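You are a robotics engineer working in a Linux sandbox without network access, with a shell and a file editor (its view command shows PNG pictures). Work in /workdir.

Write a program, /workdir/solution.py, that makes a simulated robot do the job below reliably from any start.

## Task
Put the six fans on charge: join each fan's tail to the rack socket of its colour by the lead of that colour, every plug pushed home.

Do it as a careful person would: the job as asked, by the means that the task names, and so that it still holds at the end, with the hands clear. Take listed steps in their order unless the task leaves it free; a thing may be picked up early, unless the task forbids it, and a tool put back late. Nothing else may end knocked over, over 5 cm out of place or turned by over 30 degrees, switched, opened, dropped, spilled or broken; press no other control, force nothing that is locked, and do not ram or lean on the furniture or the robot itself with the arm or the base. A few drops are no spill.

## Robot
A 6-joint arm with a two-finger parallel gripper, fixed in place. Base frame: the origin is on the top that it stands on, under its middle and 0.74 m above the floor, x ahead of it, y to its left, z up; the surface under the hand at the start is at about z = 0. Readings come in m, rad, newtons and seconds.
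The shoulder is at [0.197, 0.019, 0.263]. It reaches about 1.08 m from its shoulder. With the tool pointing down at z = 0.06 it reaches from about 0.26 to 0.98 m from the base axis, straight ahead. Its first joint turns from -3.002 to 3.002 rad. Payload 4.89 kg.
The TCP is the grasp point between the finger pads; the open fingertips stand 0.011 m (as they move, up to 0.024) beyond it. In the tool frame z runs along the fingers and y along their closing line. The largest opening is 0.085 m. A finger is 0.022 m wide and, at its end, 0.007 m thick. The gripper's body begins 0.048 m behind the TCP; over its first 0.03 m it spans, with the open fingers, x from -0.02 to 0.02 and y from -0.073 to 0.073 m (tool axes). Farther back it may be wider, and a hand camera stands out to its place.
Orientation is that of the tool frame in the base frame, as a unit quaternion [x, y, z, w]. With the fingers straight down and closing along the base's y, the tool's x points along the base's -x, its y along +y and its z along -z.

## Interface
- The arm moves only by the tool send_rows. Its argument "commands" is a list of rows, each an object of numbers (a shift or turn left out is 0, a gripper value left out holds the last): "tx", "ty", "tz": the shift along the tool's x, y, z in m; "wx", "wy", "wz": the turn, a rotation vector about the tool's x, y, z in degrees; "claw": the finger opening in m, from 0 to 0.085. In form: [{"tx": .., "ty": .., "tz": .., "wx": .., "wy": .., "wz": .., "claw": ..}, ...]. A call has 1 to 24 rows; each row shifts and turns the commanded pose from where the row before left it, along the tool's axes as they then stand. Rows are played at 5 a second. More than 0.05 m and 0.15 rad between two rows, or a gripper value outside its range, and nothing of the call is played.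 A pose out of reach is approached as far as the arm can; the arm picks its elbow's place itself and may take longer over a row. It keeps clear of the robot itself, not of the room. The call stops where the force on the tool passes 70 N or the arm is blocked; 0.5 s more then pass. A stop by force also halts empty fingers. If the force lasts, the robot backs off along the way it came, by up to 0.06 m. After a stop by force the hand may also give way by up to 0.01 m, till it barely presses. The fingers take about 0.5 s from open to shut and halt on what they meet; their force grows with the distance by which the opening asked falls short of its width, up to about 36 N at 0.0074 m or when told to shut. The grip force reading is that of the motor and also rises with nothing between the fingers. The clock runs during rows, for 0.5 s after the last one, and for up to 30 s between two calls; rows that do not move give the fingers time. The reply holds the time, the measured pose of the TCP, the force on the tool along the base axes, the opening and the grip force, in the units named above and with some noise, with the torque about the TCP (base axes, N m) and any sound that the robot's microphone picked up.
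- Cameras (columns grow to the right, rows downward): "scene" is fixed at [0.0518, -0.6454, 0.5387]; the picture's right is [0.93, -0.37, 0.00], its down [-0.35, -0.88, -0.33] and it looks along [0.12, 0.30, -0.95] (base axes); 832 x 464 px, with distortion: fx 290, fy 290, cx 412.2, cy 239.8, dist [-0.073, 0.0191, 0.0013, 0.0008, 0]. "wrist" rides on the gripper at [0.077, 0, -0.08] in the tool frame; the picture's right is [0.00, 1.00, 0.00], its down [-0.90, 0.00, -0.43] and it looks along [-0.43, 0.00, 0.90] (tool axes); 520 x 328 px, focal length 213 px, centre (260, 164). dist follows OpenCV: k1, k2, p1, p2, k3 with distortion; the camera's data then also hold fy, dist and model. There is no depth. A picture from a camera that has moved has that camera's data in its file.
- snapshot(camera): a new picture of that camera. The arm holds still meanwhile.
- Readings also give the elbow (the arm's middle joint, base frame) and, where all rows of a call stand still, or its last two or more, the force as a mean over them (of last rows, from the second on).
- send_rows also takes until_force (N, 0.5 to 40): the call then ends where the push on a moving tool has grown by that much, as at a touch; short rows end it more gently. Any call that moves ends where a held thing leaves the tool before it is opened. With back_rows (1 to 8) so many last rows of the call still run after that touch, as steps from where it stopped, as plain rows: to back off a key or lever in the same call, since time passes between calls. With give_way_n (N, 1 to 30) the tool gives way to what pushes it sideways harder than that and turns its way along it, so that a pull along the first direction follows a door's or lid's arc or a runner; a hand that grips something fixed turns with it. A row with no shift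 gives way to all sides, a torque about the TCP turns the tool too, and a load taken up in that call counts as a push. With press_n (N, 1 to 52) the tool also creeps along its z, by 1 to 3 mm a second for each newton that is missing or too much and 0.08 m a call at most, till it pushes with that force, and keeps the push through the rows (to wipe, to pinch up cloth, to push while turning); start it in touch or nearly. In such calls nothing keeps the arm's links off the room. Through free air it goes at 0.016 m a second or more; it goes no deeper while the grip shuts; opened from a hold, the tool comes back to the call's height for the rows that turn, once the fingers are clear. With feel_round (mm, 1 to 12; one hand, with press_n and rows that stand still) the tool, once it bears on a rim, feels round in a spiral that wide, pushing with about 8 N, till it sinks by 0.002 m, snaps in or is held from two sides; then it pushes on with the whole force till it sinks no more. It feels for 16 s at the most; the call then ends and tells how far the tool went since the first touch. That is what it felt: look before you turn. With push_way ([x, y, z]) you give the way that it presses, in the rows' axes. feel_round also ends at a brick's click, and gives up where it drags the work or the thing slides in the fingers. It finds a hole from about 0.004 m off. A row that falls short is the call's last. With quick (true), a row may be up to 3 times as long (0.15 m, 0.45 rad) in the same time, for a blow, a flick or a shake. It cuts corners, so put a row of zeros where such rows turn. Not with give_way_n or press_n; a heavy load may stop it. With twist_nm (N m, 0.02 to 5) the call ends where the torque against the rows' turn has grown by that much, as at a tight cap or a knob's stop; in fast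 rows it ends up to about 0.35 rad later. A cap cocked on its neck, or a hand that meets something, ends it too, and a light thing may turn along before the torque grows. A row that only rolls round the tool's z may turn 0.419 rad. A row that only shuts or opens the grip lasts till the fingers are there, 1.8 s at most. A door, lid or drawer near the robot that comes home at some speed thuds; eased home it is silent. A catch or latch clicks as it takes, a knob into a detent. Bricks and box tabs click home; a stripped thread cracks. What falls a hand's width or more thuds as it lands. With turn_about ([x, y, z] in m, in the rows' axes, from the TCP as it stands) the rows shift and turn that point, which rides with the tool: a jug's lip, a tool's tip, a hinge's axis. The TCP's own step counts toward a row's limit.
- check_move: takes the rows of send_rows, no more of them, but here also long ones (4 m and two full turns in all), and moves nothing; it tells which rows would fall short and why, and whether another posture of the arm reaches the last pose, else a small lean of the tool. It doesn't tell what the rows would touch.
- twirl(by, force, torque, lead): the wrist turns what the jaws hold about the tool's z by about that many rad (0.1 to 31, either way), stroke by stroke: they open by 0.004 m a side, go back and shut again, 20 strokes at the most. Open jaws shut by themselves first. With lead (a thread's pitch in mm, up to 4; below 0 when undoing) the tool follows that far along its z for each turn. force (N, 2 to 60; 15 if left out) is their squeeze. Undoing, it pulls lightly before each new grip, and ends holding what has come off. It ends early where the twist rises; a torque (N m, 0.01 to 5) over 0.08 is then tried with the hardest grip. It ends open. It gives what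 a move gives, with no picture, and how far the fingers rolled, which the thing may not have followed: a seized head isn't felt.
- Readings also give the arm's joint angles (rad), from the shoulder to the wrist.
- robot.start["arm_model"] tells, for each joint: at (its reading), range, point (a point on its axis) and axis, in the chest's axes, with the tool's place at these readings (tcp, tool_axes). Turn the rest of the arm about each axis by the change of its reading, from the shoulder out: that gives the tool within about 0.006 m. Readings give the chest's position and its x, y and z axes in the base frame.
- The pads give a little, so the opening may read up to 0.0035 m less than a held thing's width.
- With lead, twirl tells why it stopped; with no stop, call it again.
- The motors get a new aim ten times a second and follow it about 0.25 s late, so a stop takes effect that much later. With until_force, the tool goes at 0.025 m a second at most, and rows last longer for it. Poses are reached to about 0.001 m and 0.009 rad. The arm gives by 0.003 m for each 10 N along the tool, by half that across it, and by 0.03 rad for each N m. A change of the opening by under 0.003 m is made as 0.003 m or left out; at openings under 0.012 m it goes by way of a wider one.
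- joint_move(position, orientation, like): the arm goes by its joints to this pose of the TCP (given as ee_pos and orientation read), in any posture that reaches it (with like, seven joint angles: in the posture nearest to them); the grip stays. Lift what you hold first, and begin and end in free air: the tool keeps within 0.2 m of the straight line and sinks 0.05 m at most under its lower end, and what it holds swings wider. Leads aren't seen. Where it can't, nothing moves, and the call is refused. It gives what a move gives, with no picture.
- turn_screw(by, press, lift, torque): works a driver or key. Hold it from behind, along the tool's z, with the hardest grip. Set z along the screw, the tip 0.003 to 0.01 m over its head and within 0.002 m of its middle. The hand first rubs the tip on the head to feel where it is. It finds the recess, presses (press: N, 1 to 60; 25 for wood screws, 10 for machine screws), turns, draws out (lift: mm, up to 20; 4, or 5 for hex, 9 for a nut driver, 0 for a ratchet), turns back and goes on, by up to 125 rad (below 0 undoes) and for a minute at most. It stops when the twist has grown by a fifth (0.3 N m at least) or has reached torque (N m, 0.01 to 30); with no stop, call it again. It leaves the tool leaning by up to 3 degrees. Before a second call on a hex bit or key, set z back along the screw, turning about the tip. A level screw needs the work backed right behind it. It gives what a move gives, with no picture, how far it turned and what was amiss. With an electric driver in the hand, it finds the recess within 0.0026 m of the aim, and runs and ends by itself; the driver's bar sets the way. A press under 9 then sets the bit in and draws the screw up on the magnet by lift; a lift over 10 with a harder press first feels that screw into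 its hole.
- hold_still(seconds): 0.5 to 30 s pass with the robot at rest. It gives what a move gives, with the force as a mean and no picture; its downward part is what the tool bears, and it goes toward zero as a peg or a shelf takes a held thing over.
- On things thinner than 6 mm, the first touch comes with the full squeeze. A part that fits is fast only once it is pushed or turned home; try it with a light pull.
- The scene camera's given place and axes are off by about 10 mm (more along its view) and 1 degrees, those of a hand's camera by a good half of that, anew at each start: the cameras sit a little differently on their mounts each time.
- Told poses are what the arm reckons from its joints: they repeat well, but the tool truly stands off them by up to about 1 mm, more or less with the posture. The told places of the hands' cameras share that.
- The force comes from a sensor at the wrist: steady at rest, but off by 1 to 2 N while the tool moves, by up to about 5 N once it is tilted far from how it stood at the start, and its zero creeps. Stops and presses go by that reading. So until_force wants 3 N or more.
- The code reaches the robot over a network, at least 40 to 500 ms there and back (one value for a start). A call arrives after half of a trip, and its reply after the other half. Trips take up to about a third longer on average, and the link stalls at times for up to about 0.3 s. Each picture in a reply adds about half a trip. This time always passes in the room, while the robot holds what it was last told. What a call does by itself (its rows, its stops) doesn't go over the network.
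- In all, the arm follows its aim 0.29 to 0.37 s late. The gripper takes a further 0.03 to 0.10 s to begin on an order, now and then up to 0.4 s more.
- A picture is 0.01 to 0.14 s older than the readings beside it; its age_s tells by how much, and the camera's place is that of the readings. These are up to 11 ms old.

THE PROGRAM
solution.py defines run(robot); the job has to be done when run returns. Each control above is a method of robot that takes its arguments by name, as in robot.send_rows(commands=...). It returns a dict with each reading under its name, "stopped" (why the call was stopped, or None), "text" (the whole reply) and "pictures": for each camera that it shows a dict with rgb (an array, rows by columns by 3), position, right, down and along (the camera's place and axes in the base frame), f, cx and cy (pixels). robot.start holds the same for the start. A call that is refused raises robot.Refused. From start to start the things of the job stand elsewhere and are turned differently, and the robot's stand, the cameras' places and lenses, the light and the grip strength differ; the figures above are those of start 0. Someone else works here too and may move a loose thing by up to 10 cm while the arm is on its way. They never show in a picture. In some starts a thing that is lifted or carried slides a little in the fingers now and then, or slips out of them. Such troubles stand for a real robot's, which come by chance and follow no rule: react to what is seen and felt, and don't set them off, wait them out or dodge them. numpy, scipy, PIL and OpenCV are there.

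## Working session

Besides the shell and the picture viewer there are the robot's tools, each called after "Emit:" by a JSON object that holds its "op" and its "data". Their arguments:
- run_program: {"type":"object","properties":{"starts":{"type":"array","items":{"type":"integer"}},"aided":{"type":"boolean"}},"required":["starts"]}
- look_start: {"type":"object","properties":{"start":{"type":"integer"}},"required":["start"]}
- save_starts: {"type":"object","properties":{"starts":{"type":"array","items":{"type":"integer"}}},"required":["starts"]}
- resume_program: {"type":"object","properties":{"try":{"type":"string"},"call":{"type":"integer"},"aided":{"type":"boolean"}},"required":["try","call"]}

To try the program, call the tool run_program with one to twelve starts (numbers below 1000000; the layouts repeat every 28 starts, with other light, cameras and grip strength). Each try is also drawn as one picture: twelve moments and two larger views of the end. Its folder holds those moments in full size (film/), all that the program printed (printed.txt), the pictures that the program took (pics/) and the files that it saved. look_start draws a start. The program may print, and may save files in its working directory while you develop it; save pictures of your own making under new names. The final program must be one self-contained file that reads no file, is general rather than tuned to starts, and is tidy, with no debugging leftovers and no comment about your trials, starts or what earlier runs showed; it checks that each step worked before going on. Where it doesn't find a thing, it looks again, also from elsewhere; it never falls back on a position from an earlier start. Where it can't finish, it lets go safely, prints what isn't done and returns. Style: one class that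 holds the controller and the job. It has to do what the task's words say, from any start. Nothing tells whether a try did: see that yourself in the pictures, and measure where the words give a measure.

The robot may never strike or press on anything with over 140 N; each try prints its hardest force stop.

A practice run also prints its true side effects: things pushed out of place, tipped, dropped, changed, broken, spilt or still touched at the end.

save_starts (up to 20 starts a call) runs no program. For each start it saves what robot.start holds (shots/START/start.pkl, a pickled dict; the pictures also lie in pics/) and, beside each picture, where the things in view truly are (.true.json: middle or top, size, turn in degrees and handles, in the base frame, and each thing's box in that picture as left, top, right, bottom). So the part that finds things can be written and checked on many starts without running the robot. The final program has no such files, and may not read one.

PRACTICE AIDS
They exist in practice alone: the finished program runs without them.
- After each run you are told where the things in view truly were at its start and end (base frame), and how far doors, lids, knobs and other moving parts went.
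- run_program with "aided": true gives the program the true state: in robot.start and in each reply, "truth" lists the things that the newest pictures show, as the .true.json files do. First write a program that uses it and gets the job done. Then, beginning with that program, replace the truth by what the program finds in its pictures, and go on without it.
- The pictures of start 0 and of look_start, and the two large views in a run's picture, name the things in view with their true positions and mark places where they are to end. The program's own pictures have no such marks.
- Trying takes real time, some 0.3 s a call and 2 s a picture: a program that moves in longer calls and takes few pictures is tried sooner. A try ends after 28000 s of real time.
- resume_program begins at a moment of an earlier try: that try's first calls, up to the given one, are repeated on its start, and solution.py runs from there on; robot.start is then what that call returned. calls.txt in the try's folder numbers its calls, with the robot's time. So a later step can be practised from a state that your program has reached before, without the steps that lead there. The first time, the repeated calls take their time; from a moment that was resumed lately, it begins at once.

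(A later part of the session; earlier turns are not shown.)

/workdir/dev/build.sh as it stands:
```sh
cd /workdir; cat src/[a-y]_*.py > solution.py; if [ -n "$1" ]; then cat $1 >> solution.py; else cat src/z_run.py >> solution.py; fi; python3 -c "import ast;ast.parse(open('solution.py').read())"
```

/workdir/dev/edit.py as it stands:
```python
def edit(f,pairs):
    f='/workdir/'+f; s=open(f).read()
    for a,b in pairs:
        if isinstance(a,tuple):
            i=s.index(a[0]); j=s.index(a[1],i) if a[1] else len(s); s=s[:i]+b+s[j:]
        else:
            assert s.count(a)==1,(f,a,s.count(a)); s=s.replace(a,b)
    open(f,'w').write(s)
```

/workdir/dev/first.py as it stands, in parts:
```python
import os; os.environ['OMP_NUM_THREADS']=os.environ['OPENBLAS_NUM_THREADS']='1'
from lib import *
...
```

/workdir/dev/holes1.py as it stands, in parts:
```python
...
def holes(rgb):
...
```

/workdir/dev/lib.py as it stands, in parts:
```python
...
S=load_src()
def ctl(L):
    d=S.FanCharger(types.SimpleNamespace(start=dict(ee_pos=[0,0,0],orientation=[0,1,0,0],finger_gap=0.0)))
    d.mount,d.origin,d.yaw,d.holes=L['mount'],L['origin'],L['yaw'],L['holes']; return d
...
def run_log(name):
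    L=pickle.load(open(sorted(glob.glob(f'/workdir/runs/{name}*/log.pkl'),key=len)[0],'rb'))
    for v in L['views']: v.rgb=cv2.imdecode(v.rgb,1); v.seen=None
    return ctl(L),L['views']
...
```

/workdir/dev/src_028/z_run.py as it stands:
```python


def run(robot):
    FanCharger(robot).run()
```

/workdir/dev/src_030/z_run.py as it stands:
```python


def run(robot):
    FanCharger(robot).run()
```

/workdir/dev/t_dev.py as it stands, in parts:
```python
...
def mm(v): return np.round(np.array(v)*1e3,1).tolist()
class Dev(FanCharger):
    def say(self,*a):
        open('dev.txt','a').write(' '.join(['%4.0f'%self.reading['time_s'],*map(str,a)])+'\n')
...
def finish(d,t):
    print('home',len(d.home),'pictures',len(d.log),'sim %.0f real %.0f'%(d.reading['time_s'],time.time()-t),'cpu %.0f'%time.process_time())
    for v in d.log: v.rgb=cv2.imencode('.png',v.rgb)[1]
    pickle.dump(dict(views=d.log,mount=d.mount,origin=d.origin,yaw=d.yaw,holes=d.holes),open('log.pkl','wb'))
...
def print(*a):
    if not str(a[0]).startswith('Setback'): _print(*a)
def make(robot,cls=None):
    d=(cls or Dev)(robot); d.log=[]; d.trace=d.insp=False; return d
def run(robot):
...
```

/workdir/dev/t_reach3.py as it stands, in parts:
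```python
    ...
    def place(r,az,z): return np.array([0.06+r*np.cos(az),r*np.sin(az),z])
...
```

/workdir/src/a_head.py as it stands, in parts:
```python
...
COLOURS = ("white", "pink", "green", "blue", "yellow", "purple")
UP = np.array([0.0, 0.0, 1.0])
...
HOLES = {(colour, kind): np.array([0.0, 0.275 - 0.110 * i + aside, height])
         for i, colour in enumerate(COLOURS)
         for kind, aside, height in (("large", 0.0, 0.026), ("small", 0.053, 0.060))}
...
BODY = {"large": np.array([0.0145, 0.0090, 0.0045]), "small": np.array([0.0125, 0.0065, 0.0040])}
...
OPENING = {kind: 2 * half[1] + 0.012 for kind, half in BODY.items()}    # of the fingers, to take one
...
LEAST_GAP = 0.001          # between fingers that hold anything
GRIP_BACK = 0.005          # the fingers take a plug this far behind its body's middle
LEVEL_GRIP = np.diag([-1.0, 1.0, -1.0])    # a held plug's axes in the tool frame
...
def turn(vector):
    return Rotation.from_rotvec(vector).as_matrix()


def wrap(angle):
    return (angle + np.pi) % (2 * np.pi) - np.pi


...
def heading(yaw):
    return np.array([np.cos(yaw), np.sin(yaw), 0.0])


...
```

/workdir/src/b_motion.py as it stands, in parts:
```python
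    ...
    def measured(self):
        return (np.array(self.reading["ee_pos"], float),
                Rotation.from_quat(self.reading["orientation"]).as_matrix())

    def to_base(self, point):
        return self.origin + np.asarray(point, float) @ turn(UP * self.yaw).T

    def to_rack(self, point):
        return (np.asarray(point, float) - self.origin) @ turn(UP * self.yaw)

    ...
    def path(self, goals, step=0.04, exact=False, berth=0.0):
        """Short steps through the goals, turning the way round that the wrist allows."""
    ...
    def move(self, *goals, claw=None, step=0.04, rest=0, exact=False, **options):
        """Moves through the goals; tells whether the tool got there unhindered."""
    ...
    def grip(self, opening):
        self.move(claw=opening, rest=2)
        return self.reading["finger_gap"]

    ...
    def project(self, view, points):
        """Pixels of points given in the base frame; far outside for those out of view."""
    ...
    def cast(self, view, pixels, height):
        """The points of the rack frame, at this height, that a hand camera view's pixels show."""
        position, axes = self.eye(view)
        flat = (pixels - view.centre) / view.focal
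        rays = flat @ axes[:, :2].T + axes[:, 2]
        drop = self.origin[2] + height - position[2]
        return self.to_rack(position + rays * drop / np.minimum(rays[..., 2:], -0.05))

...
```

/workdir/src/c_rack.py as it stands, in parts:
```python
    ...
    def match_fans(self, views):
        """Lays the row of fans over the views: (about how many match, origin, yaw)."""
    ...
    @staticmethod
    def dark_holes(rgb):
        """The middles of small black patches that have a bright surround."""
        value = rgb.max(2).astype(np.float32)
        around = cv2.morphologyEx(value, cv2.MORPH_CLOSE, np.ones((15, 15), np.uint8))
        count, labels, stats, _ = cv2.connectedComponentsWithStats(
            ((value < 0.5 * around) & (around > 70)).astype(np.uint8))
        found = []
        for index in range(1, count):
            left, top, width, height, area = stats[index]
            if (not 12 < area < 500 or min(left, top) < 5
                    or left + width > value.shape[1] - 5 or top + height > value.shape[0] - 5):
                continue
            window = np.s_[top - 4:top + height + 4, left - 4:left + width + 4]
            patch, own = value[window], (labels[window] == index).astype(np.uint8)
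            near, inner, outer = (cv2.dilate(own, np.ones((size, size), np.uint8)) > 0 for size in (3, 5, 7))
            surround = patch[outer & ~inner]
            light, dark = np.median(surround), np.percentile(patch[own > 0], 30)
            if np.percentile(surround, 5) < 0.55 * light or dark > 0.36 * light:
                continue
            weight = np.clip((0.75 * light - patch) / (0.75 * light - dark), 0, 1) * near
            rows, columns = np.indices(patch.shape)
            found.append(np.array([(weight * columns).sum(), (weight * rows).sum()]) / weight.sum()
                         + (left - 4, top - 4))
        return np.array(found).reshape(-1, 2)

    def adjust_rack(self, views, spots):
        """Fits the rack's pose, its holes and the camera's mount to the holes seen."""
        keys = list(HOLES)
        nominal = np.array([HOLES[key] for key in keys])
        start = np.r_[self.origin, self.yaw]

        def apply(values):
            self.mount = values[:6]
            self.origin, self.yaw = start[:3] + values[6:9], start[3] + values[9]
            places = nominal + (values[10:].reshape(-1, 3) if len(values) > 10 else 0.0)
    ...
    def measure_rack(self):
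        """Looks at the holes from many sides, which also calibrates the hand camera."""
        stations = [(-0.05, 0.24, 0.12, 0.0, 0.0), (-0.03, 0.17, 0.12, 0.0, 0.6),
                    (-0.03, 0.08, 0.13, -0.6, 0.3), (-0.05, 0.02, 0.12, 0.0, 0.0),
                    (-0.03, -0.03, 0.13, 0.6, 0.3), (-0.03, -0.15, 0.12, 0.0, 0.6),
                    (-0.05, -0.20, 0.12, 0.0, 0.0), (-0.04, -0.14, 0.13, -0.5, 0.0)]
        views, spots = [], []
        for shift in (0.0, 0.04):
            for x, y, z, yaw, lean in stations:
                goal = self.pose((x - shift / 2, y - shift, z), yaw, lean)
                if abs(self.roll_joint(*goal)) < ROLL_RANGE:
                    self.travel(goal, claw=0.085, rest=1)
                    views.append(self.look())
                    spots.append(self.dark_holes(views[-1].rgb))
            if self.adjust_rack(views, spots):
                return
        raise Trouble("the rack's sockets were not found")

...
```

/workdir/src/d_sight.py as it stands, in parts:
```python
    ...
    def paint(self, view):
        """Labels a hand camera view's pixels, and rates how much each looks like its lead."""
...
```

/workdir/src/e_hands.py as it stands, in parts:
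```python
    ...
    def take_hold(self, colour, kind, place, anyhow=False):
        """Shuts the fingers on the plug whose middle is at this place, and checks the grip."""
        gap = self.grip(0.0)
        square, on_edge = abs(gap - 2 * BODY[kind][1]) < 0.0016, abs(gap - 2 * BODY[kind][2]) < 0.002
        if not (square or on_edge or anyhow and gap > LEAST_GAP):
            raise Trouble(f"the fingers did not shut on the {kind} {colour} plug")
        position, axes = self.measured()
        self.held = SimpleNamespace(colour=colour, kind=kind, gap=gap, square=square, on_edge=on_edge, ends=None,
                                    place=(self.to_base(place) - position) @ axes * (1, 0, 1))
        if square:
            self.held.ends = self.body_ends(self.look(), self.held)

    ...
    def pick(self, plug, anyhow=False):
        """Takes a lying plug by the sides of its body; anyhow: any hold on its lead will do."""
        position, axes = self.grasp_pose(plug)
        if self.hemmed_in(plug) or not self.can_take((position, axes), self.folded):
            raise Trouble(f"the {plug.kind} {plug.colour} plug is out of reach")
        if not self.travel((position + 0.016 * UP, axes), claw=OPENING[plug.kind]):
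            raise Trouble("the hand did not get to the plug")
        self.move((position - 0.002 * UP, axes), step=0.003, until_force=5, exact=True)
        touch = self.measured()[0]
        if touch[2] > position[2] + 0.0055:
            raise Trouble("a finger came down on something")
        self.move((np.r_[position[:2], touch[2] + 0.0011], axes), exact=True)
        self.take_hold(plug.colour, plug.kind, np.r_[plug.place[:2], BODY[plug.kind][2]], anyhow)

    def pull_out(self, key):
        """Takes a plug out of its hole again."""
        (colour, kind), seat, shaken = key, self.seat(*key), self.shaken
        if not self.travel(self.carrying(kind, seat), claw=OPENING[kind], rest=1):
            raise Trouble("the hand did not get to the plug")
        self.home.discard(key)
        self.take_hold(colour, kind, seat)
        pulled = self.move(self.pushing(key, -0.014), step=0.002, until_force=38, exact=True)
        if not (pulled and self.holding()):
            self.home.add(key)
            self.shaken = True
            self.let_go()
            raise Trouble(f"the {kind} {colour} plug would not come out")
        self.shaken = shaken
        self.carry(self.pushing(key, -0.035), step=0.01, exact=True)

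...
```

View /workdir/dev/a.png

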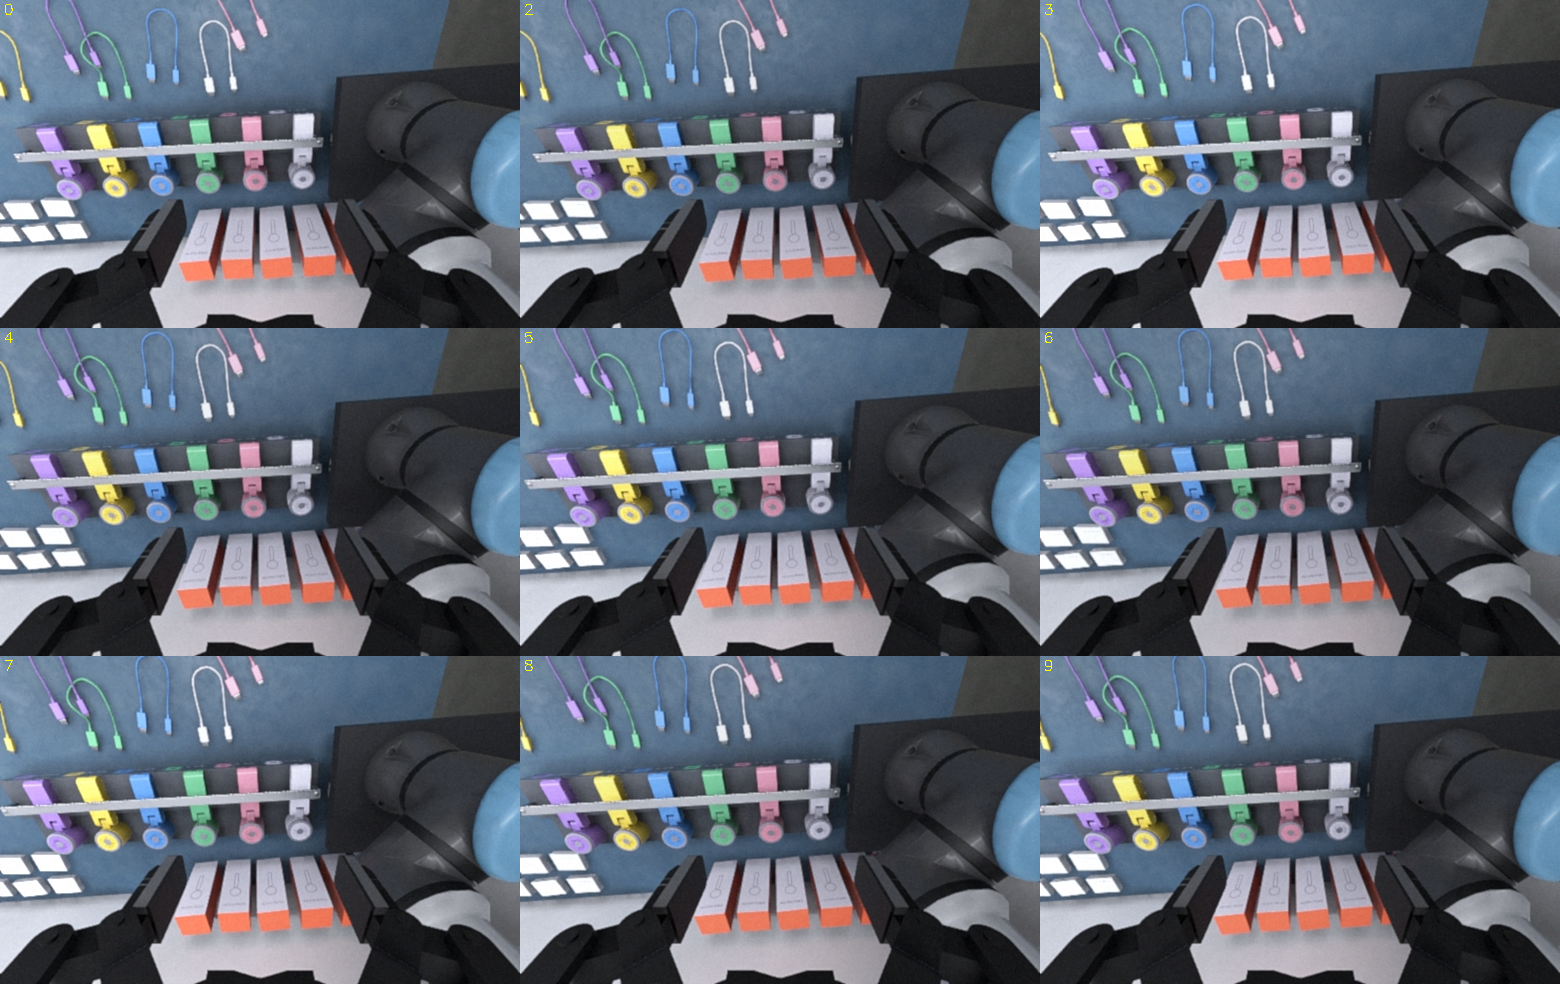

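```bash
cd /workdir/dev; cat > x.py <<'E'
import os; os.environ['OMP_NUM_THREADS']=os.environ['OPENBLAS_NUM_THREADS']='1'
from lib import *
from multiprocessing import Pool
import textwrap,re
src=open('/workdir/src/c_rack.py').read(); a=src.index('    def dark_holes'); b=src.index('    def adjust_rack')
def mk(*subs):
    s=textwrap.dedent(src[a:b])
    for x,y in subs: assert x in s; s=s.replace(x,y)
    ns=dict(np=np,cv2=cv2); exec(s,ns); return ns['dark_holes']
F={'old':mk(),'35':mk(('around > 70','around > 35')),'35+.45':mk(('around > 70','around > 35'),('0.36 * light','0.45 * light')),
   '35+.45+.6':mk(('around > 70','around > 35'),('0.36 * light','0.45 * light'),('0.5 * around','0.58 * around'))}
def one(r):
    d,V=run_log(r); P=d.to_base(np.array(list(d.holes.values()))); out={}
    for k,f in F.items():
        n=fp=0; near=[0,0]; err=[]
        for v in V[2:10]:
            sp=f(v.rgb); px=d.project(v,P)
            if len(sp): D=np.linalg.norm(sp[:,None]-px,axis=2).min(1); n+=(D<2.5).sum(); fp+=((D>=2.5)&(D<35)).sum(); err+=list(D[D<2.5])
        for v in V:
            if v.held and v.held.ends is not None:
                sp=f(v.rgb); h=d.holes[v.held.colour,v.held.kind]; near[1]+=1
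                near[0]+=any(np.all(np.abs(s-h)[:2]<(0.012,0.004)) for s in d.cast(v,sp,h[2]))
        out[k]=(n,fp,round(float(np.mean(err)),2),near[0])
    return r,out
runs=[f.split('/')[-2] for f in sorted(glob.glob('/workdir/runs/04[3]_*/log.pkl')+glob.glob('/workdir/runs/028_*/log.pkl')) if '3087' not in f]
for r,o in Pool(2).map(one,runs): print(r,*[f'{k}: {v[0]} fp {v[1]} e {v[2]} near {v[3]} |' for k,v in o.items()])
E
python3 x.py
```

```text
028_start1005 old: 36 fp 7 e 0.18 near 13 | 35: 36 fp 7 e 0.18 near 13 | 35+.45: 36 fp 13 e 0.18 near 13 | 35+.45+.6: 37 fp 11 e 0.18 near 13 |
028_start1015 old: 40 fp 5 e 0.14 near 12 | 35: 40 fp 7 e 0.14 near 12 | 35+.45: 40 fp 12 e 0.14 near 12 | 35+.45+.6: 39 fp 8 e 0.14 near 12 |
028_start1020 old: 41 fp 5 e 0.2 near 14 | 35: 41 fp 5 e 0.2 near 14 | 35+.45: 41 fp 16 e 0.2 near 14 | 35+.45+.6: 41 fp 14 e 0.19 near 14 |
028_start1051 old: 35 fp 7 e 0.11 near 8 | 35: 35 fp 11 e 0.11 near 12 | 35+.45: 35 fp 19 e 0.11 near 12 | 35+.45+.6: 34 fp 13 e 0.11 near 12 |
028_start1090 old: 39 fp 7 e 0.1 near 13 | 35: 39 fp 10 e 0.1 near 13 | 35+.45: 39 fp 18 e 0.1 near 13 | 35+.45+.6: 38 fp 13 e 0.1 near 13 |
028_start1125 old: 37 fp 9 e 0.13 near 12 | 35: 37 fp 9 e 0.13 near 12 | 35+.45: 37 fp 16 e 0.13 near 12 | 35+.45+.6: 37 fp 10 e 0.13 near 12 |
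028_start1150 old: 34 fp 3 e 0.11 near 13 | 35: 34 fp 3 e 0.11 near 13 | 35+.45: 39 fp 12 e 0.12 near 13 | 35+.45+.6: 43 fp 7 e 0.13 near 13 |
028_start1187 old: 42 fp 5 e 0.16 near 12 | 35: 42 fp 6 e 0.16 near 12 | 35+.45: 42 fp 18 e 0.16 near 12 | 35+.45+.6: 42 fp 10 e 0.16 near 12 |
028_start1227 old: 29 fp 3 e 0.07 near 12 | 35: 29 fp 4 e 0.07 near 12 | 35+.45: 35 fp 11 e 0.11 near 12 | 35+.45+.6: 41 fp 9 e 0.11 near 12 |
028_start1243 old: 42 fp 8 e 0.17 near 12 | 35: 42 fp 10 e 0.17 near 12 | 35+.45: 42 fp 17 e 0.17 near 12 | 35+.45+.6: 44 fp 14 e 0.17 near 12 |
043_start1341 old: 40 fp 3 e 0.31 near 12 | 35: 40 fp 3 e 0.31 near 12 | 35+.45: 40 fp 18 e 0.31 near 12 | 35+.45+.6: 39 fp 11 e 0.31 near 12 |
043_start3011 old: 38 fp 5 e 0.29 near 13 | 35: 38 fp 6 e 0.29 near 13 | 35+.45: 39 fp 12 e 0.29 near 13 | 35+.45+.6: 39 fp 9 e 0.29 near 13 |
043_start3017 old: 34 fp 2 e 0.4 near 12 | 35: 34 fp 3 e 0.4 near 12 | 35+.45: 38 fp 8 e 0.4 near 12 | 35+.45+.6: 39 fp 6 e 0.39 near 12 |
043_start3022 old: 28 fp 3 e 0.33 near 12 | 35: 28 fp 3 e 0.33 near 12 | 35+.45: 36 fp 8 e 0.37 near 12 | 35+.45+.6: 40 fp 6 e 0.37 near 12 |
043_start3043 old: 36 fp 7 e 0.34 near 12 | 35: 36 fp 7 e 0.34 near 12 | 35+.45: 37 fp 15 e 0.35 near 12 | 35+.45+.6: 35 fp 10 e 0.34 near 12 |
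043_start3045 old: 43 fp 5 e 0.27 near 12 | 35: 43 fp 6 e 0.27 near 12 | 35+.45: 44 fp 18 e 0.28 near 12 | 35+.45+.6: 41 fp 10 e 0.28 near 12 |
043_start3092 old: 44 fp 4 e 0.3 near 12 | 35: 44 fp 5 e 0.3 near 12 | 35+.45: 44 fp 13 e 0.3 near 12 | 35+.45+.6: 47 fp 13 e 0.29 near 12 |
043_start3109 old: 37 fp 5 e 0.41 near 12 | 35: 37 fp 6 e 0.41 near 12 | 35+.45: 37 fp 16 e 0.41 near 12 | 35+.45+.6: 36 fp 13 e 0.42 near 12 |
043_start3121 old: 46 fp 7 e 0.23 near 12 | 35: 46 fp 10 e 0.23 near 12 | 35+.45: 46 fp 20 e 0.23 near 12 | 35+.45+.6: 46 fp 15 e 0.23 near 12 |
043_start3122 old: 40 fp 0 e 0.33 near 4 | 35: 44 fp 9 e 0.36 near 12 | 35+.45: 45 fp 17 e 0.37 near 12 | 35+.45+.6: 42 fp 14 e 0.37 near 12 |
043_start3135 old: 42 fp 5 e 0.34 near 12 | 35: 42 fp 8 e 0.34 near 12 | 35+.45: 42 fp 18 e 0.34 near 12 | 35+.45+.6: 42 fp 15 e 0.34 near 12 |
```

```bash
cd /workdir; python3 - <<'E'
import sys; sys.path.insert(0,'dev')
from edit import edit
edit('src/c_rack.py',[("(value < 0.5 * around) & (around > 70)","(value < 0.56 * around) & (around > 35)"),("dark > 0.36 * light","dark > 0.42 * light")])
E
cd dev; cat > rackfit.py <<'E'
import os; os.environ['OMP_NUM_THREADS']=os.environ['OPENBLAS_NUM_THREADS']='1'
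from lib import *
from multiprocessing import Pool
cv2.setNumThreads(1)
def one(r):
    d,V=run_log(r); o,y,m=d.origin.copy(),d.yaw,d.mount.copy()
    k=max(i for i,v in enumerate(V[:9]) if not v.on_hand); d.mount=np.zeros(6)
    sc,d.origin,d.yaw=d.match_fans([V[k-1]]); e0=np.linalg.norm(d.origin-o)
    W=[v for v in V[k+1:k+9] if v.gap>0.06]
    ok=d.adjust_rack(W,[d.dark_holes(v.rgb) for v in W])
    return r,ok,round(sc,1),round(e0*1e3),round(np.linalg.norm(d.origin-o)*1e3,2),round(np.degrees(S.wrap(d.yaw-y)),2),round(np.linalg.norm(d.mount[:3]-m[:3])*1e3,2)
runs=[f.split('/')[-2] for p in ('043','028','027','026','035') for f in sorted(glob.glob(f'/workdir/runs/{p}_*/log.pkl')) if '3087' not in f]
R=Pool(2).map(one,runs); A=np.array([r[1:] for r in R],float); print(len(R),A.min(0),np.median(A,0),A.max(0))
for r in R:
    if not r[1] or r[4]>0.5: print(r)
E
python3 rackfit.py
```

```text
45 [ 0.    3.4   3.    0.   -0.66  0.  ] [ 1.    4.6  11.    0.06  0.    0.09] [1.000e+00 4.800e+00 3.900e+01 3.919e+01 2.000e-02 1.613e+01]
('028_start1187', False, 4.1, 39, np.float64(39.19), np.float64(-0.66), np.float64(16.13))
```

```bash
cd /workdir; python3 - <<'E'
import sys; sys.path.insert(0,'dev')
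from edit import edit
edit('src/c_rack.py',[('''    def adjust_rack(self, views, spots):
''','''    def shift_rack(self, views, spots):
        """Shifts the rack's rough place to where its holes best meet the holes seen."""
        shifts = 0.005 * np.array(list(product(range(-12, 13), range(-8, 9), [0])))
        holes, score = self.to_base(np.array(list(HOLES.values())) + shifts[:, None]), 0.0
        for view, seen in zip(views, spots):
            apart = np.linalg.norm(self.project(view, holes)[:, :, None] - seen, axis=3)
            score = score + np.exp(-(apart.min(2, initial=1e3) / 12) ** 2).sum(1)
        self.origin = self.to_base(shifts[score.argmax()])

    def adjust_rack(self, views, spots):
'''),("""            if self.adjust_rack(views, spots):
""","""            self.shift_rack(views, spots)
            if self.adjust_rack(views, spots):
""")])
E
cd dev; cat > rackfit.py <<'E'
import os; os.environ['OMP_NUM_THREADS']=os.environ['OPENBLAS_NUM_THREADS']='1'
from lib import *
from multiprocessing import Pool
cv2.setNumThreads(1)
def one(r):
    d,V=run_log(r); o,y,m=d.origin.copy(),d.yaw,d.mount.copy(); out=[]; rng=np.random.default_rng(int(r.split('start')[1]))
    k=max(i for i,v in enumerate(V[:9]) if not v.on_hand); d.mount=np.zeros(6)
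    sc,o0,y0=d.match_fans([V[k-1]]); e0=(o0-o)@S.turn(S.UP*y)*1e3
    W=[v for v in V[k+1:k+9] if v.gap>0.06]; sp=[d.dark_holes(v.rgb) for v in W]
    for t in range(5):
        d.mount=np.zeros(6); d.origin,d.yaw=(o0,y0) if t==0 else (o*(1,1,0)+S.turn(S.UP*y)@(rng.uniform(-1,1,3)*(0.05,0.03,0)),y+rng.uniform(-1,1)*0.06)
        d.shift_rack(W,sp); ok=d.adjust_rack(W,sp)
        out.append((r,t,ok,*e0[:2].round(),round(np.degrees(S.wrap(y0-y)),1),round(np.linalg.norm(d.origin-o)*1e3,2),round(np.degrees(S.wrap(d.yaw-y)),2),round(np.linalg.norm(d.mount[:3]-m[:3])*1e3,2)))
    return out
runs=[f.split('/')[-2] for p in ('043','028','027','026','035') for f in sorted(glob.glob(f'/workdir/runs/{p}_*/log.pkl')) if '3087' not in f]
R=sum(Pool(2).map(one,runs),[]); A=np.array([r[2:] for r in R],float); np.set_printoptions(suppress=True); print(len(R),A.min(0),np.median(A,0),A.max(0),sep='\n')
for r in R:
    if not r[2] or r[6]>0.5: print(*r)
E
time python3 rackfit.py
```

```text
225
[  1.   -39.   -13.    -2.1    0.    -0.03   0.  ]
[1.   7.   0.   0.2  0.06 0.   0.09]
[ 1.   19.   16.    1.8   0.32  0.02  0.35]
real	0m39.643s
user	1m13.813s
sys	0m0.670s
```

```bash
cd /workdir/dev; cat > labcache.py <<'E'
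# keeps, for each logged start, the survey and close views that have truth
from lib import *
C={}
for p in ('026','027','028','035','043'):
  for f in sorted(glob.glob(f'/workdir/runs/{p}_*/log.pkl')):
    r=f.split('/')[-2]; L=pickle.load(open(f,'rb'))
    if '3087' in r: continue
    I=[i for i,v in enumerate(L['views']) if v.on_hand and v.gap<0.06 and v.truth and not v.held]
    if p=='035': I=I[:(22 if '1341' in r else 6)]
    I=I[:2]+I[2::3] if p!='035' else I
    C[r]=dict(L,views=[L['views'][i] for i in I])
pickle.dump(C,open('/tmp/labcache.pkl','wb')); print(len(C),sum(len(c['views']) for c in C.values()))
E
python3 labcache.py; cat > labbench.py <<'E'
import os; os.environ['OMP_NUM_THREADS']=os.environ['OPENBLAS_NUM_THREADS']='1'
from lib import *
from multiprocessing import Pool
cv2.setNumThreads(1)
C=pickle.load(open('/tmp/labcache.pkl','rb'))
GAIN=np.array(eval(sys.argv[1]),np.float32) if len(sys.argv)>1 else None
def one(r):
    L=C[r]; d=ctl(L); out=[]; blue=[]
    for v in L['views']:
        v=types.SimpleNamespace(**vars(v)); v.rgb=cv2.imdecode(v.rgb,1); v.seen=None
        if GAIN is not None: v.rgb=np.clip(v.rgb*GAIN,0,255).astype(np.uint8)
        s=d.paint(v); P={x['name']:np.array(x['centre']) for x in v.truth if x['name'].endswith('plug')}
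        for x in v.truth:
            if not x['name'].endswith('plug') or x['centre'][2]>0.008: continue
            k,c,_=x['name'].split(); p=np.array(x['centre'])
            if any(n!=x['name'] and np.linalg.norm(q-p)<0.025 for n,q in P.items()): continue
            a=np.radians(x['yaw']+90); G=p+np.array([i*S.heading(a)+j*S.heading(a+1.57)+(0,0,0.003) for i in np.linspace(-.009,.008,8) for j in np.linspace(-.004,.004,4)])
            u=np.round(d.project(v,G)).astype(int)
            if u.min()<0 or u[:,0].max()>519 or u[:,1].max()>327: continue
            l=s.labels[u[:,1],u[:,0]]
            if (l==8).any(): continue
            out.append((r,v.n,c,k,np.mean(l==S.COLOURS.index(c)),np.bincount(l[l!=S.COLOURS.index(c)],minlength=8).argmax(),v.rgb[u[:,1],u[:,0]].mean(0).round(),np.round(s.tint[u[:,1],u[:,0]].mean(),2),round(float(s.lift[u[:,1],u[:,0]].mean()),2)))
        blue.append([(s.labels==n).sum()/(1 if v.gap<0.01 else 3) for n in (0,3,7)])
    return out,np.array(blue)
Q=Pool(2).map(one,list(C)); R=sum((q[0] for q in Q),[]); B=np.vstack([q[1] for q in Q])
for c in S.COLOURS:
    x=np.array([q[4] for q in R if q[2]==c]); print(f'{c:7} n {len(x)} mean {x.mean():.3f} <0.6: {(x<0.6).sum()} <0.3: {(x<0.3).sum()}')
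print('pixels white/blue/other p50 p95 p99',np.percentile(B,[50,95,99],axis=0).T.round().tolist())
for q in sorted(R,key=lambda q:q[4])[:int(os.environ.get('N',20))]:
    if q[4]<0.6: print(*q[:4],'%.2f'%q[4],'as',(S.COLOURS+('table','other'))[q[5]],*q[6:])
E
time python3 labbench.py
```

```text
45 564
white   n 419 mean 0.998 <0.6: 1 <0.3: 0
pink    n 303 mean 0.997 <0.6: 1 <0.3: 1
green   n 630 mean 0.997 <0.6: 2 <0.3: 1
blue    n 652 mean 0.993 <0.6: 5 <0.3: 3
yellow  n 570 mean 0.994 <0.6: 5 <0.3: 1
purple  n 102 mean 1.000 <0.6: 0 <0.3: 0
pixels white/blue/other p50 p95 p99 [[623.0, 884.0, 1065.0], [745.0, 1005.0, 1128.0], [1166.0, 10725.0, 13372.0]]
028_start1187 19 green large 0.00 as other [194. 255. 255.] (-0.01-0.21j) 0.38
028_start1187 35 pink large 0.00 as white [255. 254. 255.] (0.26-0.21j) 0.35
028_start1187 63 blue small 0.00 as green [177. 251. 255.] (-0.08-0.18j) 0.28
028_start1187 63 blue large 0.00 as green [181. 254. 255.] (-0.07-0.2j) 0.31
043_start1341 30 blue small 0.00 as other [165. 240. 255.] (-0.02-0.15j) 0.3
028_start1187 19 yellow large 0.16 as other [254. 254. 243.] (0.26-0.25j) 0.28
028_start1187 35 yellow large 0.31 as white [255. 255. 233.] (0.26-0.3j) 0.33
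028_start1187 63 yellow small 0.34 as other [255. 255. 228.] (0.26-0.32j) 0.29
028_start1187 63 yellow large 0.34 as white [255. 255. 229.] (0.26-0.31j) 0.32
028_start1187 19 green small 0.47 as other [188. 254. 250.] (-0.04-0.22j) 0.33
028_start1187 19 yellow small 0.50 as other [255. 255. 224.] (0.26-0.34j) 0.3
028_start1187 35 blue large 0.56 as other [169. 238. 254.] (-0.07-0.13j) 0.37
043_start1341 30 blue large 0.56 as table [155. 232. 255.] (-0.05-0.1j) 0.32
043_start3092 12 white small 0.56 as pink [202. 216. 249.] (0.22-0.04j) 0.95
real	0m23.699s
user	0m43.134s
sys	0m1.228s
```

```bash
cd /workdir; python3 - <<'E'
import sys; sys.path.insert(0,'dev')
from edit import edit
edit('src/e_hands.py',[('''        self.take_hold(plug.colour, plug.kind, np.r_[plug.place[:2], BODY[plug.kind][2]], anyhow)
''','''        if self.grip(0.0) > 2 * BODY[plug.kind][1] + SQUARE_GRIP:
            self.flatten(plug.kind)
        self.take_hold(plug.colour, plug.kind, np.r_[plug.place[:2], BODY[plug.kind][2]], anyhow)

    def flatten(self, kind):
        """Takes a plug that its cord keeps tilted higher up, and presses it flat on the table."""
        low, axes = self.aim, self.aim_axes
        for rise in (0.007, 0.004):
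            self.grip(OPENING[kind])
            self.move((low + rise * UP, axes), exact=True)
            self.grip(0.0)
            self.move((low, axes), step=0.001, until_force=30, exact=True)
            if abs(self.reading["finger_gap"] - 2 * BODY[kind][1]) < SQUARE_GRIP:
                return
'''),('''        """Shuts the fingers on the plug whose middle is at this place, and checks the grip."""
        gap = self.grip(0.0)
        square, on_edge = abs(gap - 2 * BODY[kind][1]) < 0.0016, abs(gap - 2 * BODY[kind][2]) < 0.002
''','''        """Checks the shut fingers' grip on the plug whose middle is at this place, and notes how it sits."""
        gap = self.reading["finger_gap"]
        square, on_edge = abs(gap - 2 * BODY[kind][1]) < SQUARE_GRIP, abs(gap - 2 * BODY[kind][2]) < 0.002
'''),('''        self.home.discard(key)
''','''        self.home.discard(key)
        self.grip(0.0)
''')])
edit('src/a_head.py',[('''GRIP_BACK = ''','''SQUARE_GRIP = 0.0016       # how near to a plug's width the gap is when it is held by its sides
GRIP_BACK = ''')])
E
awk '$2>=860 && $2<=880' runs/035_start1330/calls.txt | tr '\n' ';'; echo; grep "rack \[" runs/035_start1330/dev.txt; python3 - <<'E'
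import pickle
L=pickle.load(open('/workdir/runs/035_start1330/log.pkl','rb')); print(L['origin'].tolist(),L['yaw'],L['mount'].tolist(),L['views'][104].home)
E
grep -h " grip z" runs/0{26,27,28,43}_*/dev.txt | awk '{print $6}' | sort | uniq -c | tr '\n' ';'
```

```text
558 862.4 s send_rows;559 864.3 s send_rows;560 865.7 s send_rows;561 867.2 s send_rows;562 868.6 s send_rows;563 868.8 s snapshot;564 870.8 s send_rows;565 873.3 s send_rows;566 874.4 s send_rows;567 875.8 s send_rows;568 877.3 s send_rows;569 878.9 s send_rows;570 879.1 s check_move;
  26 rack [ 3.089e-01 -5.998e-01  4.000e-04] 1.38 mount [1.3, 1.1, -1.8] [-0.67 -0.01 -0.28]
[0.30886376984160224, -0.5998369194265666, 0.00036791340668672703] 0.02410732774434365 [0.0013421262474308659, 0.0010674407494433683, -0.001826095502047877, -0.011708196429443768, -0.00020177704440102072, -0.004922596609932773] {('white', 'large'), ('purple', 'small'), ('pink', 'small'), ('green', 'large'), ('white', 'small'), ('yellow', 'large'), ('purple', 'large'), ('pink', 'large'), ('yellow', 'small')}
     78 0.0127;     39 0.0128;     48 0.0129;     31 0.013;      4 0.0131;     17 0.0132;     19 0.0133;      1 0.0135;      1 0.014;      1 0.0144;      1 0.0145;     18 0.0178;     63 0.0179;    184 0.018;     82 0.0181;      9 0.0182;
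```

```bash
cd /workdir; cat > dev/t_res2.py <<'E'
def run(robot):
    d=make(robot); t=time.time()
    d.origin=np.array([0.30886376984160224, -0.5998369194265666, 0.00036791340668672703]); d.yaw=0.02410732774434365
    d.mount=np.array([0.0013421262474308659, 0.0010674407494433683, -0.001826095502047877, -0.011708196429443768, -0.00020177704440102072, -0.004922596609932773])
    d.home={('white', 'large'), ('purple', 'small'), ('pink', 'small'), ('green', 'large'), ('white', 'small'), ('yellow', 'large'), ('purple', 'large'), ('pink', 'large'), ('yellow', 'small')}
    d.table_tint=-0.19+0.14j
    d.find_rack=d.measure_rack=lambda:None
    flat=d.flatten
    def traced(kind):
        d.trace=True; d.say('FLATTEN'); flat(kind); d.say('flattened',d.reading['finger_gap'],mm(d.to_rack(d.measured()[0]))); d.trace=False
    d.flatten=traced; d.setbacks[None]=12
    try: d.run()
    except Exception: d.say(traceback.format_exc()); print(traceback.format_exc()[-600:])
    finish(d,t)
E
cat dev/t_dev.py dev/t_res2.py > /tmp/tail.py; bash dev/build.sh /tmp/tail.py
```

```text
(no output)
```

Emit:
{"op": "resume_program", "data": {"try": "035_start1330", "call": 561, "aided": true}}

```text
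start 1330: the program ran to its end; ended at 868 s after 6 calls; force stops 0; side effects: none; picture: runs/045_start1330/film.png
truly, at the start (base frame, m): white lead middle [0.145, -0.365, 0.002]; small white plug middle [0.222, -0.345, 0.004], turned -95.0 degrees; large white plug middle [0.217, -0.398, 0.005], turned -95.0 degrees; pink lead middle [0.123, -0.287, 0.002]; small pink plug middle [0.197, -0.257, 0.004], turned -88.0 degrees; large pink plug middle [0.198, -0.31, 0.005], turned -88.0 degrees; green lead middle [0.143, -0.603, 0.002]; small green plug middle [0.211, -0.561, 0.004], turned -77.0 degrees; large green plug middle [0.222, -0.612, 0.005], turned -77.0 degrees; blue lead middle [0.139, -0.471, 0.002]; small blue plug middle [0.215, -0.45, 0.004], turned -94.0 degrees; large blue plug middle [0.211, -0.503, 0.005], turned -94.0 degrees; yellow lead middle [0.172, -0.822, 0.002]; small yellow plug middle [0.251, -0.835, 0.004], turned -118.0 degrees; large yellow plug middle [0.225, -0.881, 0.005], turned -118.0 degrees; purple lead middle [0.179, -0.722, 0.002]
truly, at the end (base frame, m): white lead middle [0.216, -0.295, 0.028]; large white plug middle [0.288, -0.325, 0.026], turned -89.0 degrees; pink lead middle [0.218, -0.407, 0.029]; small pink plug middle [0.29, -0.382, 0.06], turned -89.0 degrees; large pink plug middle [0.29, -0.435, 0.027], turned -88.0 degrees; green lead middle [0.195, -0.54, 0.014]; small green plug middle [0.227, -0.491, 0.011], turned -77.0 degrees; large green plug middle [0.293, -0.545, 0.027], turned -89.0 degrees; blue lead middle [0.204, -0.702, 0.011]; small blue plug middle [0.24, -0.652, 0.005], turned -61.0 degrees; large blue plug middle [0.26, -0.658, 0.011], turned 18.0 degrees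; yellow lead middle [0.231, -0.736, 0.02]; small yellow plug middle [0.298, -0.712, 0.06], turned -89.0 degrees; large yellow plug middle [0.298, -0.765, 0.027], turned -88.0 degrees; purple lead middle [0.229, -0.846, 0.027]; small purple plug middle [0.3, -0.822, 0.06], turned -89.0 degrees
un
    try: d.run()
         ~~~~~^^
  File "solution.py", line 1307, in run
    checked = self.work()
  File "solution.py", line 1294, in work
    step, plug = self.next_step()
                 ~~~~~~~~~~~~~~^^
  File "solution.py", line 1357, in next_step
    s,p=super().next_step(); self.say('STEP v%d'%self.last.n,s.__name__,p.kind,p.colour,'awk %.2f'%self.awkwardness(p),'covered',self.covered or '','loose',len(self.loose),'home',len(self.home)); return s,p
                                                 ^^^^^^^^^
AttributeError: 'Dev' object has no attribute 'last'. Did you mean: 'cast'?

home 9 pictures 0 sim 867 real 1 cpu 1
```

```bash
cd /workdir; sed -i 's/d.log=\[\]; d.trace/d.log=[]; d.last=SimpleNamespace(n=-1,truth=None); d.trace/' dev/t_dev.py; cat dev/t_dev.py dev/t_res2.py > /tmp/tail.py; bash dev/build.sh /tmp/tail.py
```

```text
(no output)
```

Emit:
{"op": "resume_program", "data": {"try": "035_start1330", "call": 561, "aided": true}}

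```text
start 1330: the program ran to its end; ended at 868 s after 6 calls; force stops 0; side effects: none; picture: runs/046_start1330/film.png
truly, at the start (base frame, m): white lead middle [0.145, -0.365, 0.002]; small white plug middle [0.222, -0.345, 0.004], turned -95.0 degrees; large white plug middle [0.217, -0.398, 0.005], turned -95.0 degrees; pink lead middle [0.123, -0.287, 0.002]; small pink plug middle [0.197, -0.257, 0.004], turned -88.0 degrees; large pink plug middle [0.198, -0.31, 0.005], turned -88.0 degrees; green lead middle [0.143, -0.603, 0.002]; small green plug middle [0.211, -0.561, 0.004], turned -77.0 degrees; large green plug middle [0.222, -0.612, 0.005], turned -77.0 degrees; blue lead middle [0.139, -0.471, 0.002]; small blue plug middle [0.215, -0.45, 0.004], turned -94.0 degrees; large blue plug middle [0.211, -0.503, 0.005], turned -94.0 degrees; yellow lead middle [0.172, -0.822, 0.002]; small yellow plug middle [0.251, -0.835, 0.004], turned -118.0 degrees; large yellow plug middle [0.225, -0.881, 0.005], turned -118.0 degrees; purple lead middle [0.179, -0.722, 0.002]
truly, at the end (base frame, m): white lead middle [0.216, -0.295, 0.028]; large white plug middle [0.288, -0.325, 0.026], turned -89.0 degrees; pink lead middle [0.218, -0.407, 0.029]; small pink plug middle [0.29, -0.382, 0.06], turned -89.0 degrees; large pink plug middle [0.29, -0.435, 0.027], turned -88.0 degrees; green lead middle [0.195, -0.54, 0.014]; small green plug middle [0.227, -0.491, 0.011], turned -77.0 degrees; large green plug middle [0.293, -0.545, 0.027], turned -89.0 degrees; blue lead middle [0.204, -0.702, 0.011]; small blue plug middle [0.24, -0.652, 0.005], turned -61.0 degrees; large blue plug middle [0.26, -0.658, 0.011], turned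 18.0 degrees; yellow lead middle [0.231, -0.736, 0.02]; small yellow plug middle [0.298, -0.712, 0.06], turned -89.0 degrees; large yellow plug middle [0.298, -0.765, 0.027], turned -88.0 degrees; purple lead middle [0.229, -0.846, 0.027]; small purple plug middle [0.3, -0.822, 0.06], turned -89.0 degrees
ess
    crowding = np.mean(self.beside(plug, width + 0.005, width + 0.015) < TABLE)
                       ~~~~~~~~~~~^^^^^^^^^^^^^^^^^^^^^^^^^^^^^^^^^^^^
  File "solution.py", line 1067, in beside
    return np.hstack([self.zone(plug.place, plug.yaw, (-0.017, 0.007), across)
                      ~~~~~~~~~^^^^^^^^^^^^^^^^^^^^^^^^^^^^^^^^^^^^^^^^^^^^^^^
  File "solution.py", line 1052, in zone
    return np.where(inside, self.chart[rows * inside, columns * inside], UNSEEN)
                            ~~~~~~~~~~^^^^^^^^^^^^^^^^^^^^^^^^^^^^^^^^^
TypeError: 'NoneType' object is not subscriptable

home 9 pictures 0 sim 867 real 1 cpu 0
```

```bash
cd /workdir; grep -v "insp v\|impassable\|LAG" $(ls -d runs/*_start1330 | tail -1)/dev.txt | cut -c1-150 | head -90
```

```text
 867 Traceback (most recent call last):
  File "solution.py", line 1426, in run
    try: d.run()
         ~~~~~^^
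  File "solution.py", line 1307, in run
    checked = self.work()
  File "solution.py", line 1294, in work
    step, plug = self.next_step()
                 ~~~~~~~~~~~~~~^^
  File "solution.py", line 1357, in next_step
    s,p=super().next_step(); self.say('STEP v%d'%self.last.n,s.__name__,p.kind,p.colour,'awk %.2f'%self.awkwardness(p),'covered',self.covered or '','l
                                                                                                   ~~~~~~~~~~~~~~~~^^^
  File "solution.py", line 1076, in awkwardness
    crowding = np.mean(self.beside(plug, width + 0.005, width + 0.015) < TABLE)
                       ~~~~~~~~~~~^^^^^^^^^^^^^^^^^^^^^^^^^^^^^^^^^^^^
  File "solution.py", line 1067, in beside
    return np.hstack([self.zone(plug.place, plug.yaw, (-0.017, 0.007), across)
                      ~~~~~~~~~^^^^^^^^^^^^^^^^^^^^^^^^^^^^^^^^^^^^^^^^^^^^^^^
  File "solution.py", line 1052, in zone
    return np.where(inside, self.chart[rows * inside, columns * inside], UNSEEN)
                            ~~~~~~~~~~^^^^^^^^^^^^^^^^^^^^^^^^^^^^^^^^^
TypeError: 'NoneType' object is not subscriptable
```

```bash
cd /workdir; sed -i 's/    d.table_tint=-0.19+0.14j/    d.table_tint=-0.19+0.14j; d.chart=np.full(MAP.shape[:2],TABLE,np.uint8)/' dev/t_res2.py; cat dev/t_dev.py dev/t_res2.py > /tmp/tail.py; bash dev/build.sh /tmp/tail.py
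```

```text
(no output)
```

Emit:
{"op": "resume_program", "data": {"try": "035_start1330", "call": 561, "aided": true}}

```text
start 1330: the program ran to its end; ended at 1401 s after 374 calls; force stops 0; side effects: none; picture: runs/047_start1330/film.png
truly, at the start (base frame, m): white lead middle [0.145, -0.365, 0.002]; small white plug middle [0.222, -0.345, 0.004], turned -95.0 degrees; large white plug middle [0.217, -0.398, 0.005], turned -95.0 degrees; pink lead middle [0.123, -0.287, 0.002]; small pink plug middle [0.197, -0.257, 0.004], turned -88.0 degrees; large pink plug middle [0.198, -0.31, 0.005], turned -88.0 degrees; green lead middle [0.143, -0.603, 0.002]; small green plug middle [0.211, -0.561, 0.004], turned -77.0 degrees; large green plug middle [0.222, -0.612, 0.005], turned -77.0 degrees; blue lead middle [0.139, -0.471, 0.002]; small blue plug middle [0.215, -0.45, 0.004], turned -94.0 degrees; large blue plug middle [0.211, -0.503, 0.005], turned -94.0 degrees; yellow lead middle [0.172, -0.822, 0.002]; small yellow plug middle [0.251, -0.835, 0.004], turned -118.0 degrees; large yellow plug middle [0.225, -0.881, 0.005], turned -118.0 degrees; purple lead middle [0.179, -0.722, 0.002]
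truly, at the end (base frame, m): white lead middle [0.216, -0.295, 0.028]; small white plug middle [0.287, -0.272, 0.06], turned -90.0 degrees; large white plug middle [0.288, -0.325, 0.026], turned -89.0 degrees; pink lead middle [0.219, -0.406, 0.028]; small pink plug middle [0.29, -0.382, 0.06], turned -89.0 degrees; large pink plug middle [0.29, -0.435, 0.027], turned -89.0 degrees; green lead middle [0.224, -0.513, 0.023]; small green plug middle [0.292, -0.491, 0.06], turned -92.0 degrees; large green plug middle [0.293, -0.545, 0.027], turned -88.0 degrees; blue lead middle [0.228, -0.633, 0.027]; small blue plug middle [0.295, -0.602, 0.061], turned -89.0 degrees; large blue plug middle [0.295, -0.655, 0.027], turned -90.0 degrees; yellow lead middle [0.231, -0.736, 0.021]; small yellow plug middle [0.298, -0.712, 0.06], turned -89.0 degrees; large yellow plug middle [0.298, -0.765, 0.026], turned -88.0 degrees; purple lead middle [0.23, -0.846, 0.026]
All six fans are on charge.
home 12 pictures 55 sim 1401 real 676 cpu 25
```

```bash
cd /workdir; grep -v "insp v\|impassable\|LAG" $(ls -d runs/*_start1330 | tail -1)/dev.txt | cut -c1-150 | head -90
```

```text
 867 STEP v-1 connect small green awk 0.00 covered  loose 0 home 9
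 870  seen v0 [-77.5, 110.3, 4.7] 0 flat roll -35 cost 0.10 TRUE [-79.2, 110.8, 10.6] 12 70
 877  grip z 24.6 gap 0.0152 38.9
 877 FLATTEN
 881  grip z 31.4 gap 0.0152 39.0
 883    push [-82.9, 109.5, 31.3] F [-0.7, 4.5, 18.0] gap 0.0152 None 
 889    push [-82.0, 110.7, 23.7] F [1.1, -0.4, 3.2] gap 0.0248 None 
 890    push [-82.0, 111.0, 24.0] F [0.8, 1.2, 4.8] gap 0.0152 None 
 890  grip z 23.7 gap 0.0152 39.3
 892    push [-82.2, 110.5, 24.1] F [1.3, 0.2, 3.4] gap 0.0152 None 
 892 flattened 0.0152 [-82.2, 110.5, 24.1]
 892 SETBACK the fingers did not shut on the small green plug
 901 STEP v2 connect small green awk 0.70 covered {'blue'} loose 3 home 9
 905  seen v3 [-74.8, 110.8, 4.0] 3 flat roll 12 cost 0.12 TRUE [-76.2, 110.7, 10.6] 13 70
 912  grip z 24.5 gap 0.0152 38.6
 912 FLATTEN
 916  grip z 31.7 gap 0.0152 39.1
 919    push [-80.6, 110.2, 29.4] F [-2.4, 3.0, 14.6] gap 0.0132 None 
 919 flattened 0.0132 [-80.6, 110.2, 29.4]
 921  ends v5 [0.9 0. ] TRUE [-75.3, 107.7, 61.6] 0 78
 927    push [-20.1, 107.9, 86.7] F [-0.7, 0.1, 3.2] gap 0.0128 stopped in row 13 
 927  JIGGLE green small 4.9
 929    push [-19.6, 107.9, 87.1] F [-31.0, 0.4, 7.3] gap 0.0128 None 
 930    push [-19.4, 107.9, 87.2] F [-29.1, -2.5, -3.3] gap 0.0128 None 
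 932    push [-16.8, 107.8, 86.0] F [-21.9, 3.5, 14.3] gap 0.0128 None snap
 933    push [-17.1, 107.8, 85.6] F [-0.7, -0.5, 3.5] gap 0.0128 None 
 933  jiggled True 7.9
 935    push [-16.8, 107.8, 85.8] F [-1.2, -0.9, 0.2] gap 0.0128 stopped in row 7: 
 944 STEP v7 connect large blue awk 2.20 covered {'blue'} loose 2 home 10
 948  seen v8 [-49.6, -56.9, 9.3] 16 edge roll 84 cost 0.22 TRUE [-50.3, -57.0, 10.6] 107 82
 953 SETBACK a finger came down on something
 962 STEP v10 connect large blue awk 3.90 covered {'blue'} loose 2 home 10
 965  seen v11 [-49.6, -57.1, 9.4] 16 edge roll 84 cost 0.20 TRUE [-50.3, -57.0, 10.6] 107 82
 970 SETBACK a finger came down on something
 987 STEP v16 untangle small blue awk 2.20 covered {'blue'} loose 2 home 10
 987  aside to [-150.0, -20.0, 4.0] 0
 996  grip z 24.6 gap 0.0024 39.0
1021 STEP v18 connect large blue awk 0.00 covered  loose 2 home 10
1025  seen v19 [-142.2, -53.6, 8.6] -19 flat roll 29 cost 0.16 TRUE [-142.2, -52.8, 13.6] -6 64
1033  grip z 24.0 gap 0.02 38.6
1033 FLATTEN
1036  grip z 31.3 gap 0.02 38.8
1039    push [-146.7, -52.8, 31.6] F [0.0, 4.5, 15.8] gap 0.02 None 
1043    push [-147.1, -51.9, 23.1] F [1.5, -0.4, 5.3] gap 0.0308 None 
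1045    push [-147.2, -52.5, 24.1] F [0.5, 0.3, 6.9] gap 0.02 None 
1045  grip z 23.1 gap 0.02 38.6
1046    push [-147.2, -52.5, 24.1] F [1.7, 2.3, 16.4] gap 0.02 None 
1046 flattened 0.02 [-147.2, -52.5, 24.1]
1046 SETBACK the fingers did not shut on the large blue plug
1057 STEP v21 connect large blue awk 0.70 covered  loose 2 home 10
1061  seen v22 [-141.6, -54.6, 4.5] -20 flat roll -31 cost 0.10 TRUE [-142.2, -53.8, 13.6] -6 64
1069  grip z 24.1 gap 0.02 38.8
1069 FLATTEN
1073  grip z 31.4 gap 0.02 38.9
1075    push [-146.3, -53.1, 31.5] F [0.1, 4.1, 15.8] gap 0.02 None 
1079    push [-146.5, -52.3, 23.2] F [0.2, -0.0, 4.8] gap 0.0308 None 
1081    push [-146.4, -52.1, 23.9] F [1.4, 2.6, 7.7] gap 0.02 None 
1081  grip z 23.2 gap 0.02 38.7
1083    push [-146.4, -52.1, 23.9] F [0.8, 5.7, 17.1] gap 0.02 None 
1083 flattened 0.02 [-146.4, -52.1, 23.9]
1083 SETBACK the fingers did not shut on the large blue plug
1102 STEP v27 connect large blue awk 1.40 covered  loose 2 home 10
1106  seen v28 [-141.8, -54.2, 8.5] -20 flat roll 30 cost 0.16 TRUE [-142.2, -53.8, 13.6] -6 64
1114  grip z 24.2 gap 0.02 38.8
1114 FLATTEN
1118  grip z 31.2 gap 0.02 39.0
1120    push [-147.0, -52.6, 31.4] F [-1.5, 4.7, 16.5] gap 0.02 None 
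1124    push [-146.7, -52.0, 23.2] F [-0.7, 0.2, 5.4] gap 0.0304 None 
1126    push [-146.6, -52.1, 23.8] F [1.1, 1.3, 6.4] gap 0.02 None 
1126  grip z 23.2 gap 0.02 38.8
1128    push [-146.6, -52.1, 23.8] F [0.5, 6.2, 17.4] gap 0.02 None 
1128 flattened 0.02 [-146.6, -52.1, 23.8]
1151  seen v30 [-59.8, -58.0, 5.7] 7 edge roll -50 cost 0.12 TRUE [-60.2, -56.7, 13.6] 25 71
1159  grip z 24.4 gap 0.0192 38.3
1161  ends v32 [1.7 9.6] TRUE [-59.2, -54.8, 34.6] 17 70
1170  seen v33 [-55.8, -62.3, 4.2] 20 flat roll 2 cost 0.11 TRUE [-56.3, -60.8, 12.6] 26 66
1177  grip z 23.9 gap 0.0196 38.5
1177 SETBACK the fingers did not shut on the large blue plug
1187 STEP v35 connect large blue awk 2.10 covered  loose 2 home 10
1191  seen v36 [-57.3, -61.0, 9.3] 17 flat roll 36 cost 0.14 TRUE [-57.3, -60.8, 12.6] 29 67
1199  grip z 24.1 gap 0.02 39.1
1199 FLATTEN
1202  grip z 31.5 gap 0.02 38.9
1205    push [-62.5, -62.4, 31.2] F [-0.1, 4.6, 15.1] gap 0.02 None 
1209    push [-62.1, -61.7, 23.3] F [0.8, 1.6, 6.0] gap 0.0308 None 
1211    push [-62.4, -61.6, 24.2] F [0.5, 2.9, 7.5] gap 0.02 None 
1211  grip z 23.3 gap 0.02 38.8
1212    push [-62.4, -61.7, 24.2] F [0.0, 5.5, 17.2] gap 0.02 None 
1212 flattened 0.02 [-62.4, -61.7, 24.2]
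1235  seen v38 [-56.6, -61.4, 4.2] 22 flat roll 1 cost 0.10 TRUE [-57.3, -60.8, 11.6] 27 66
```

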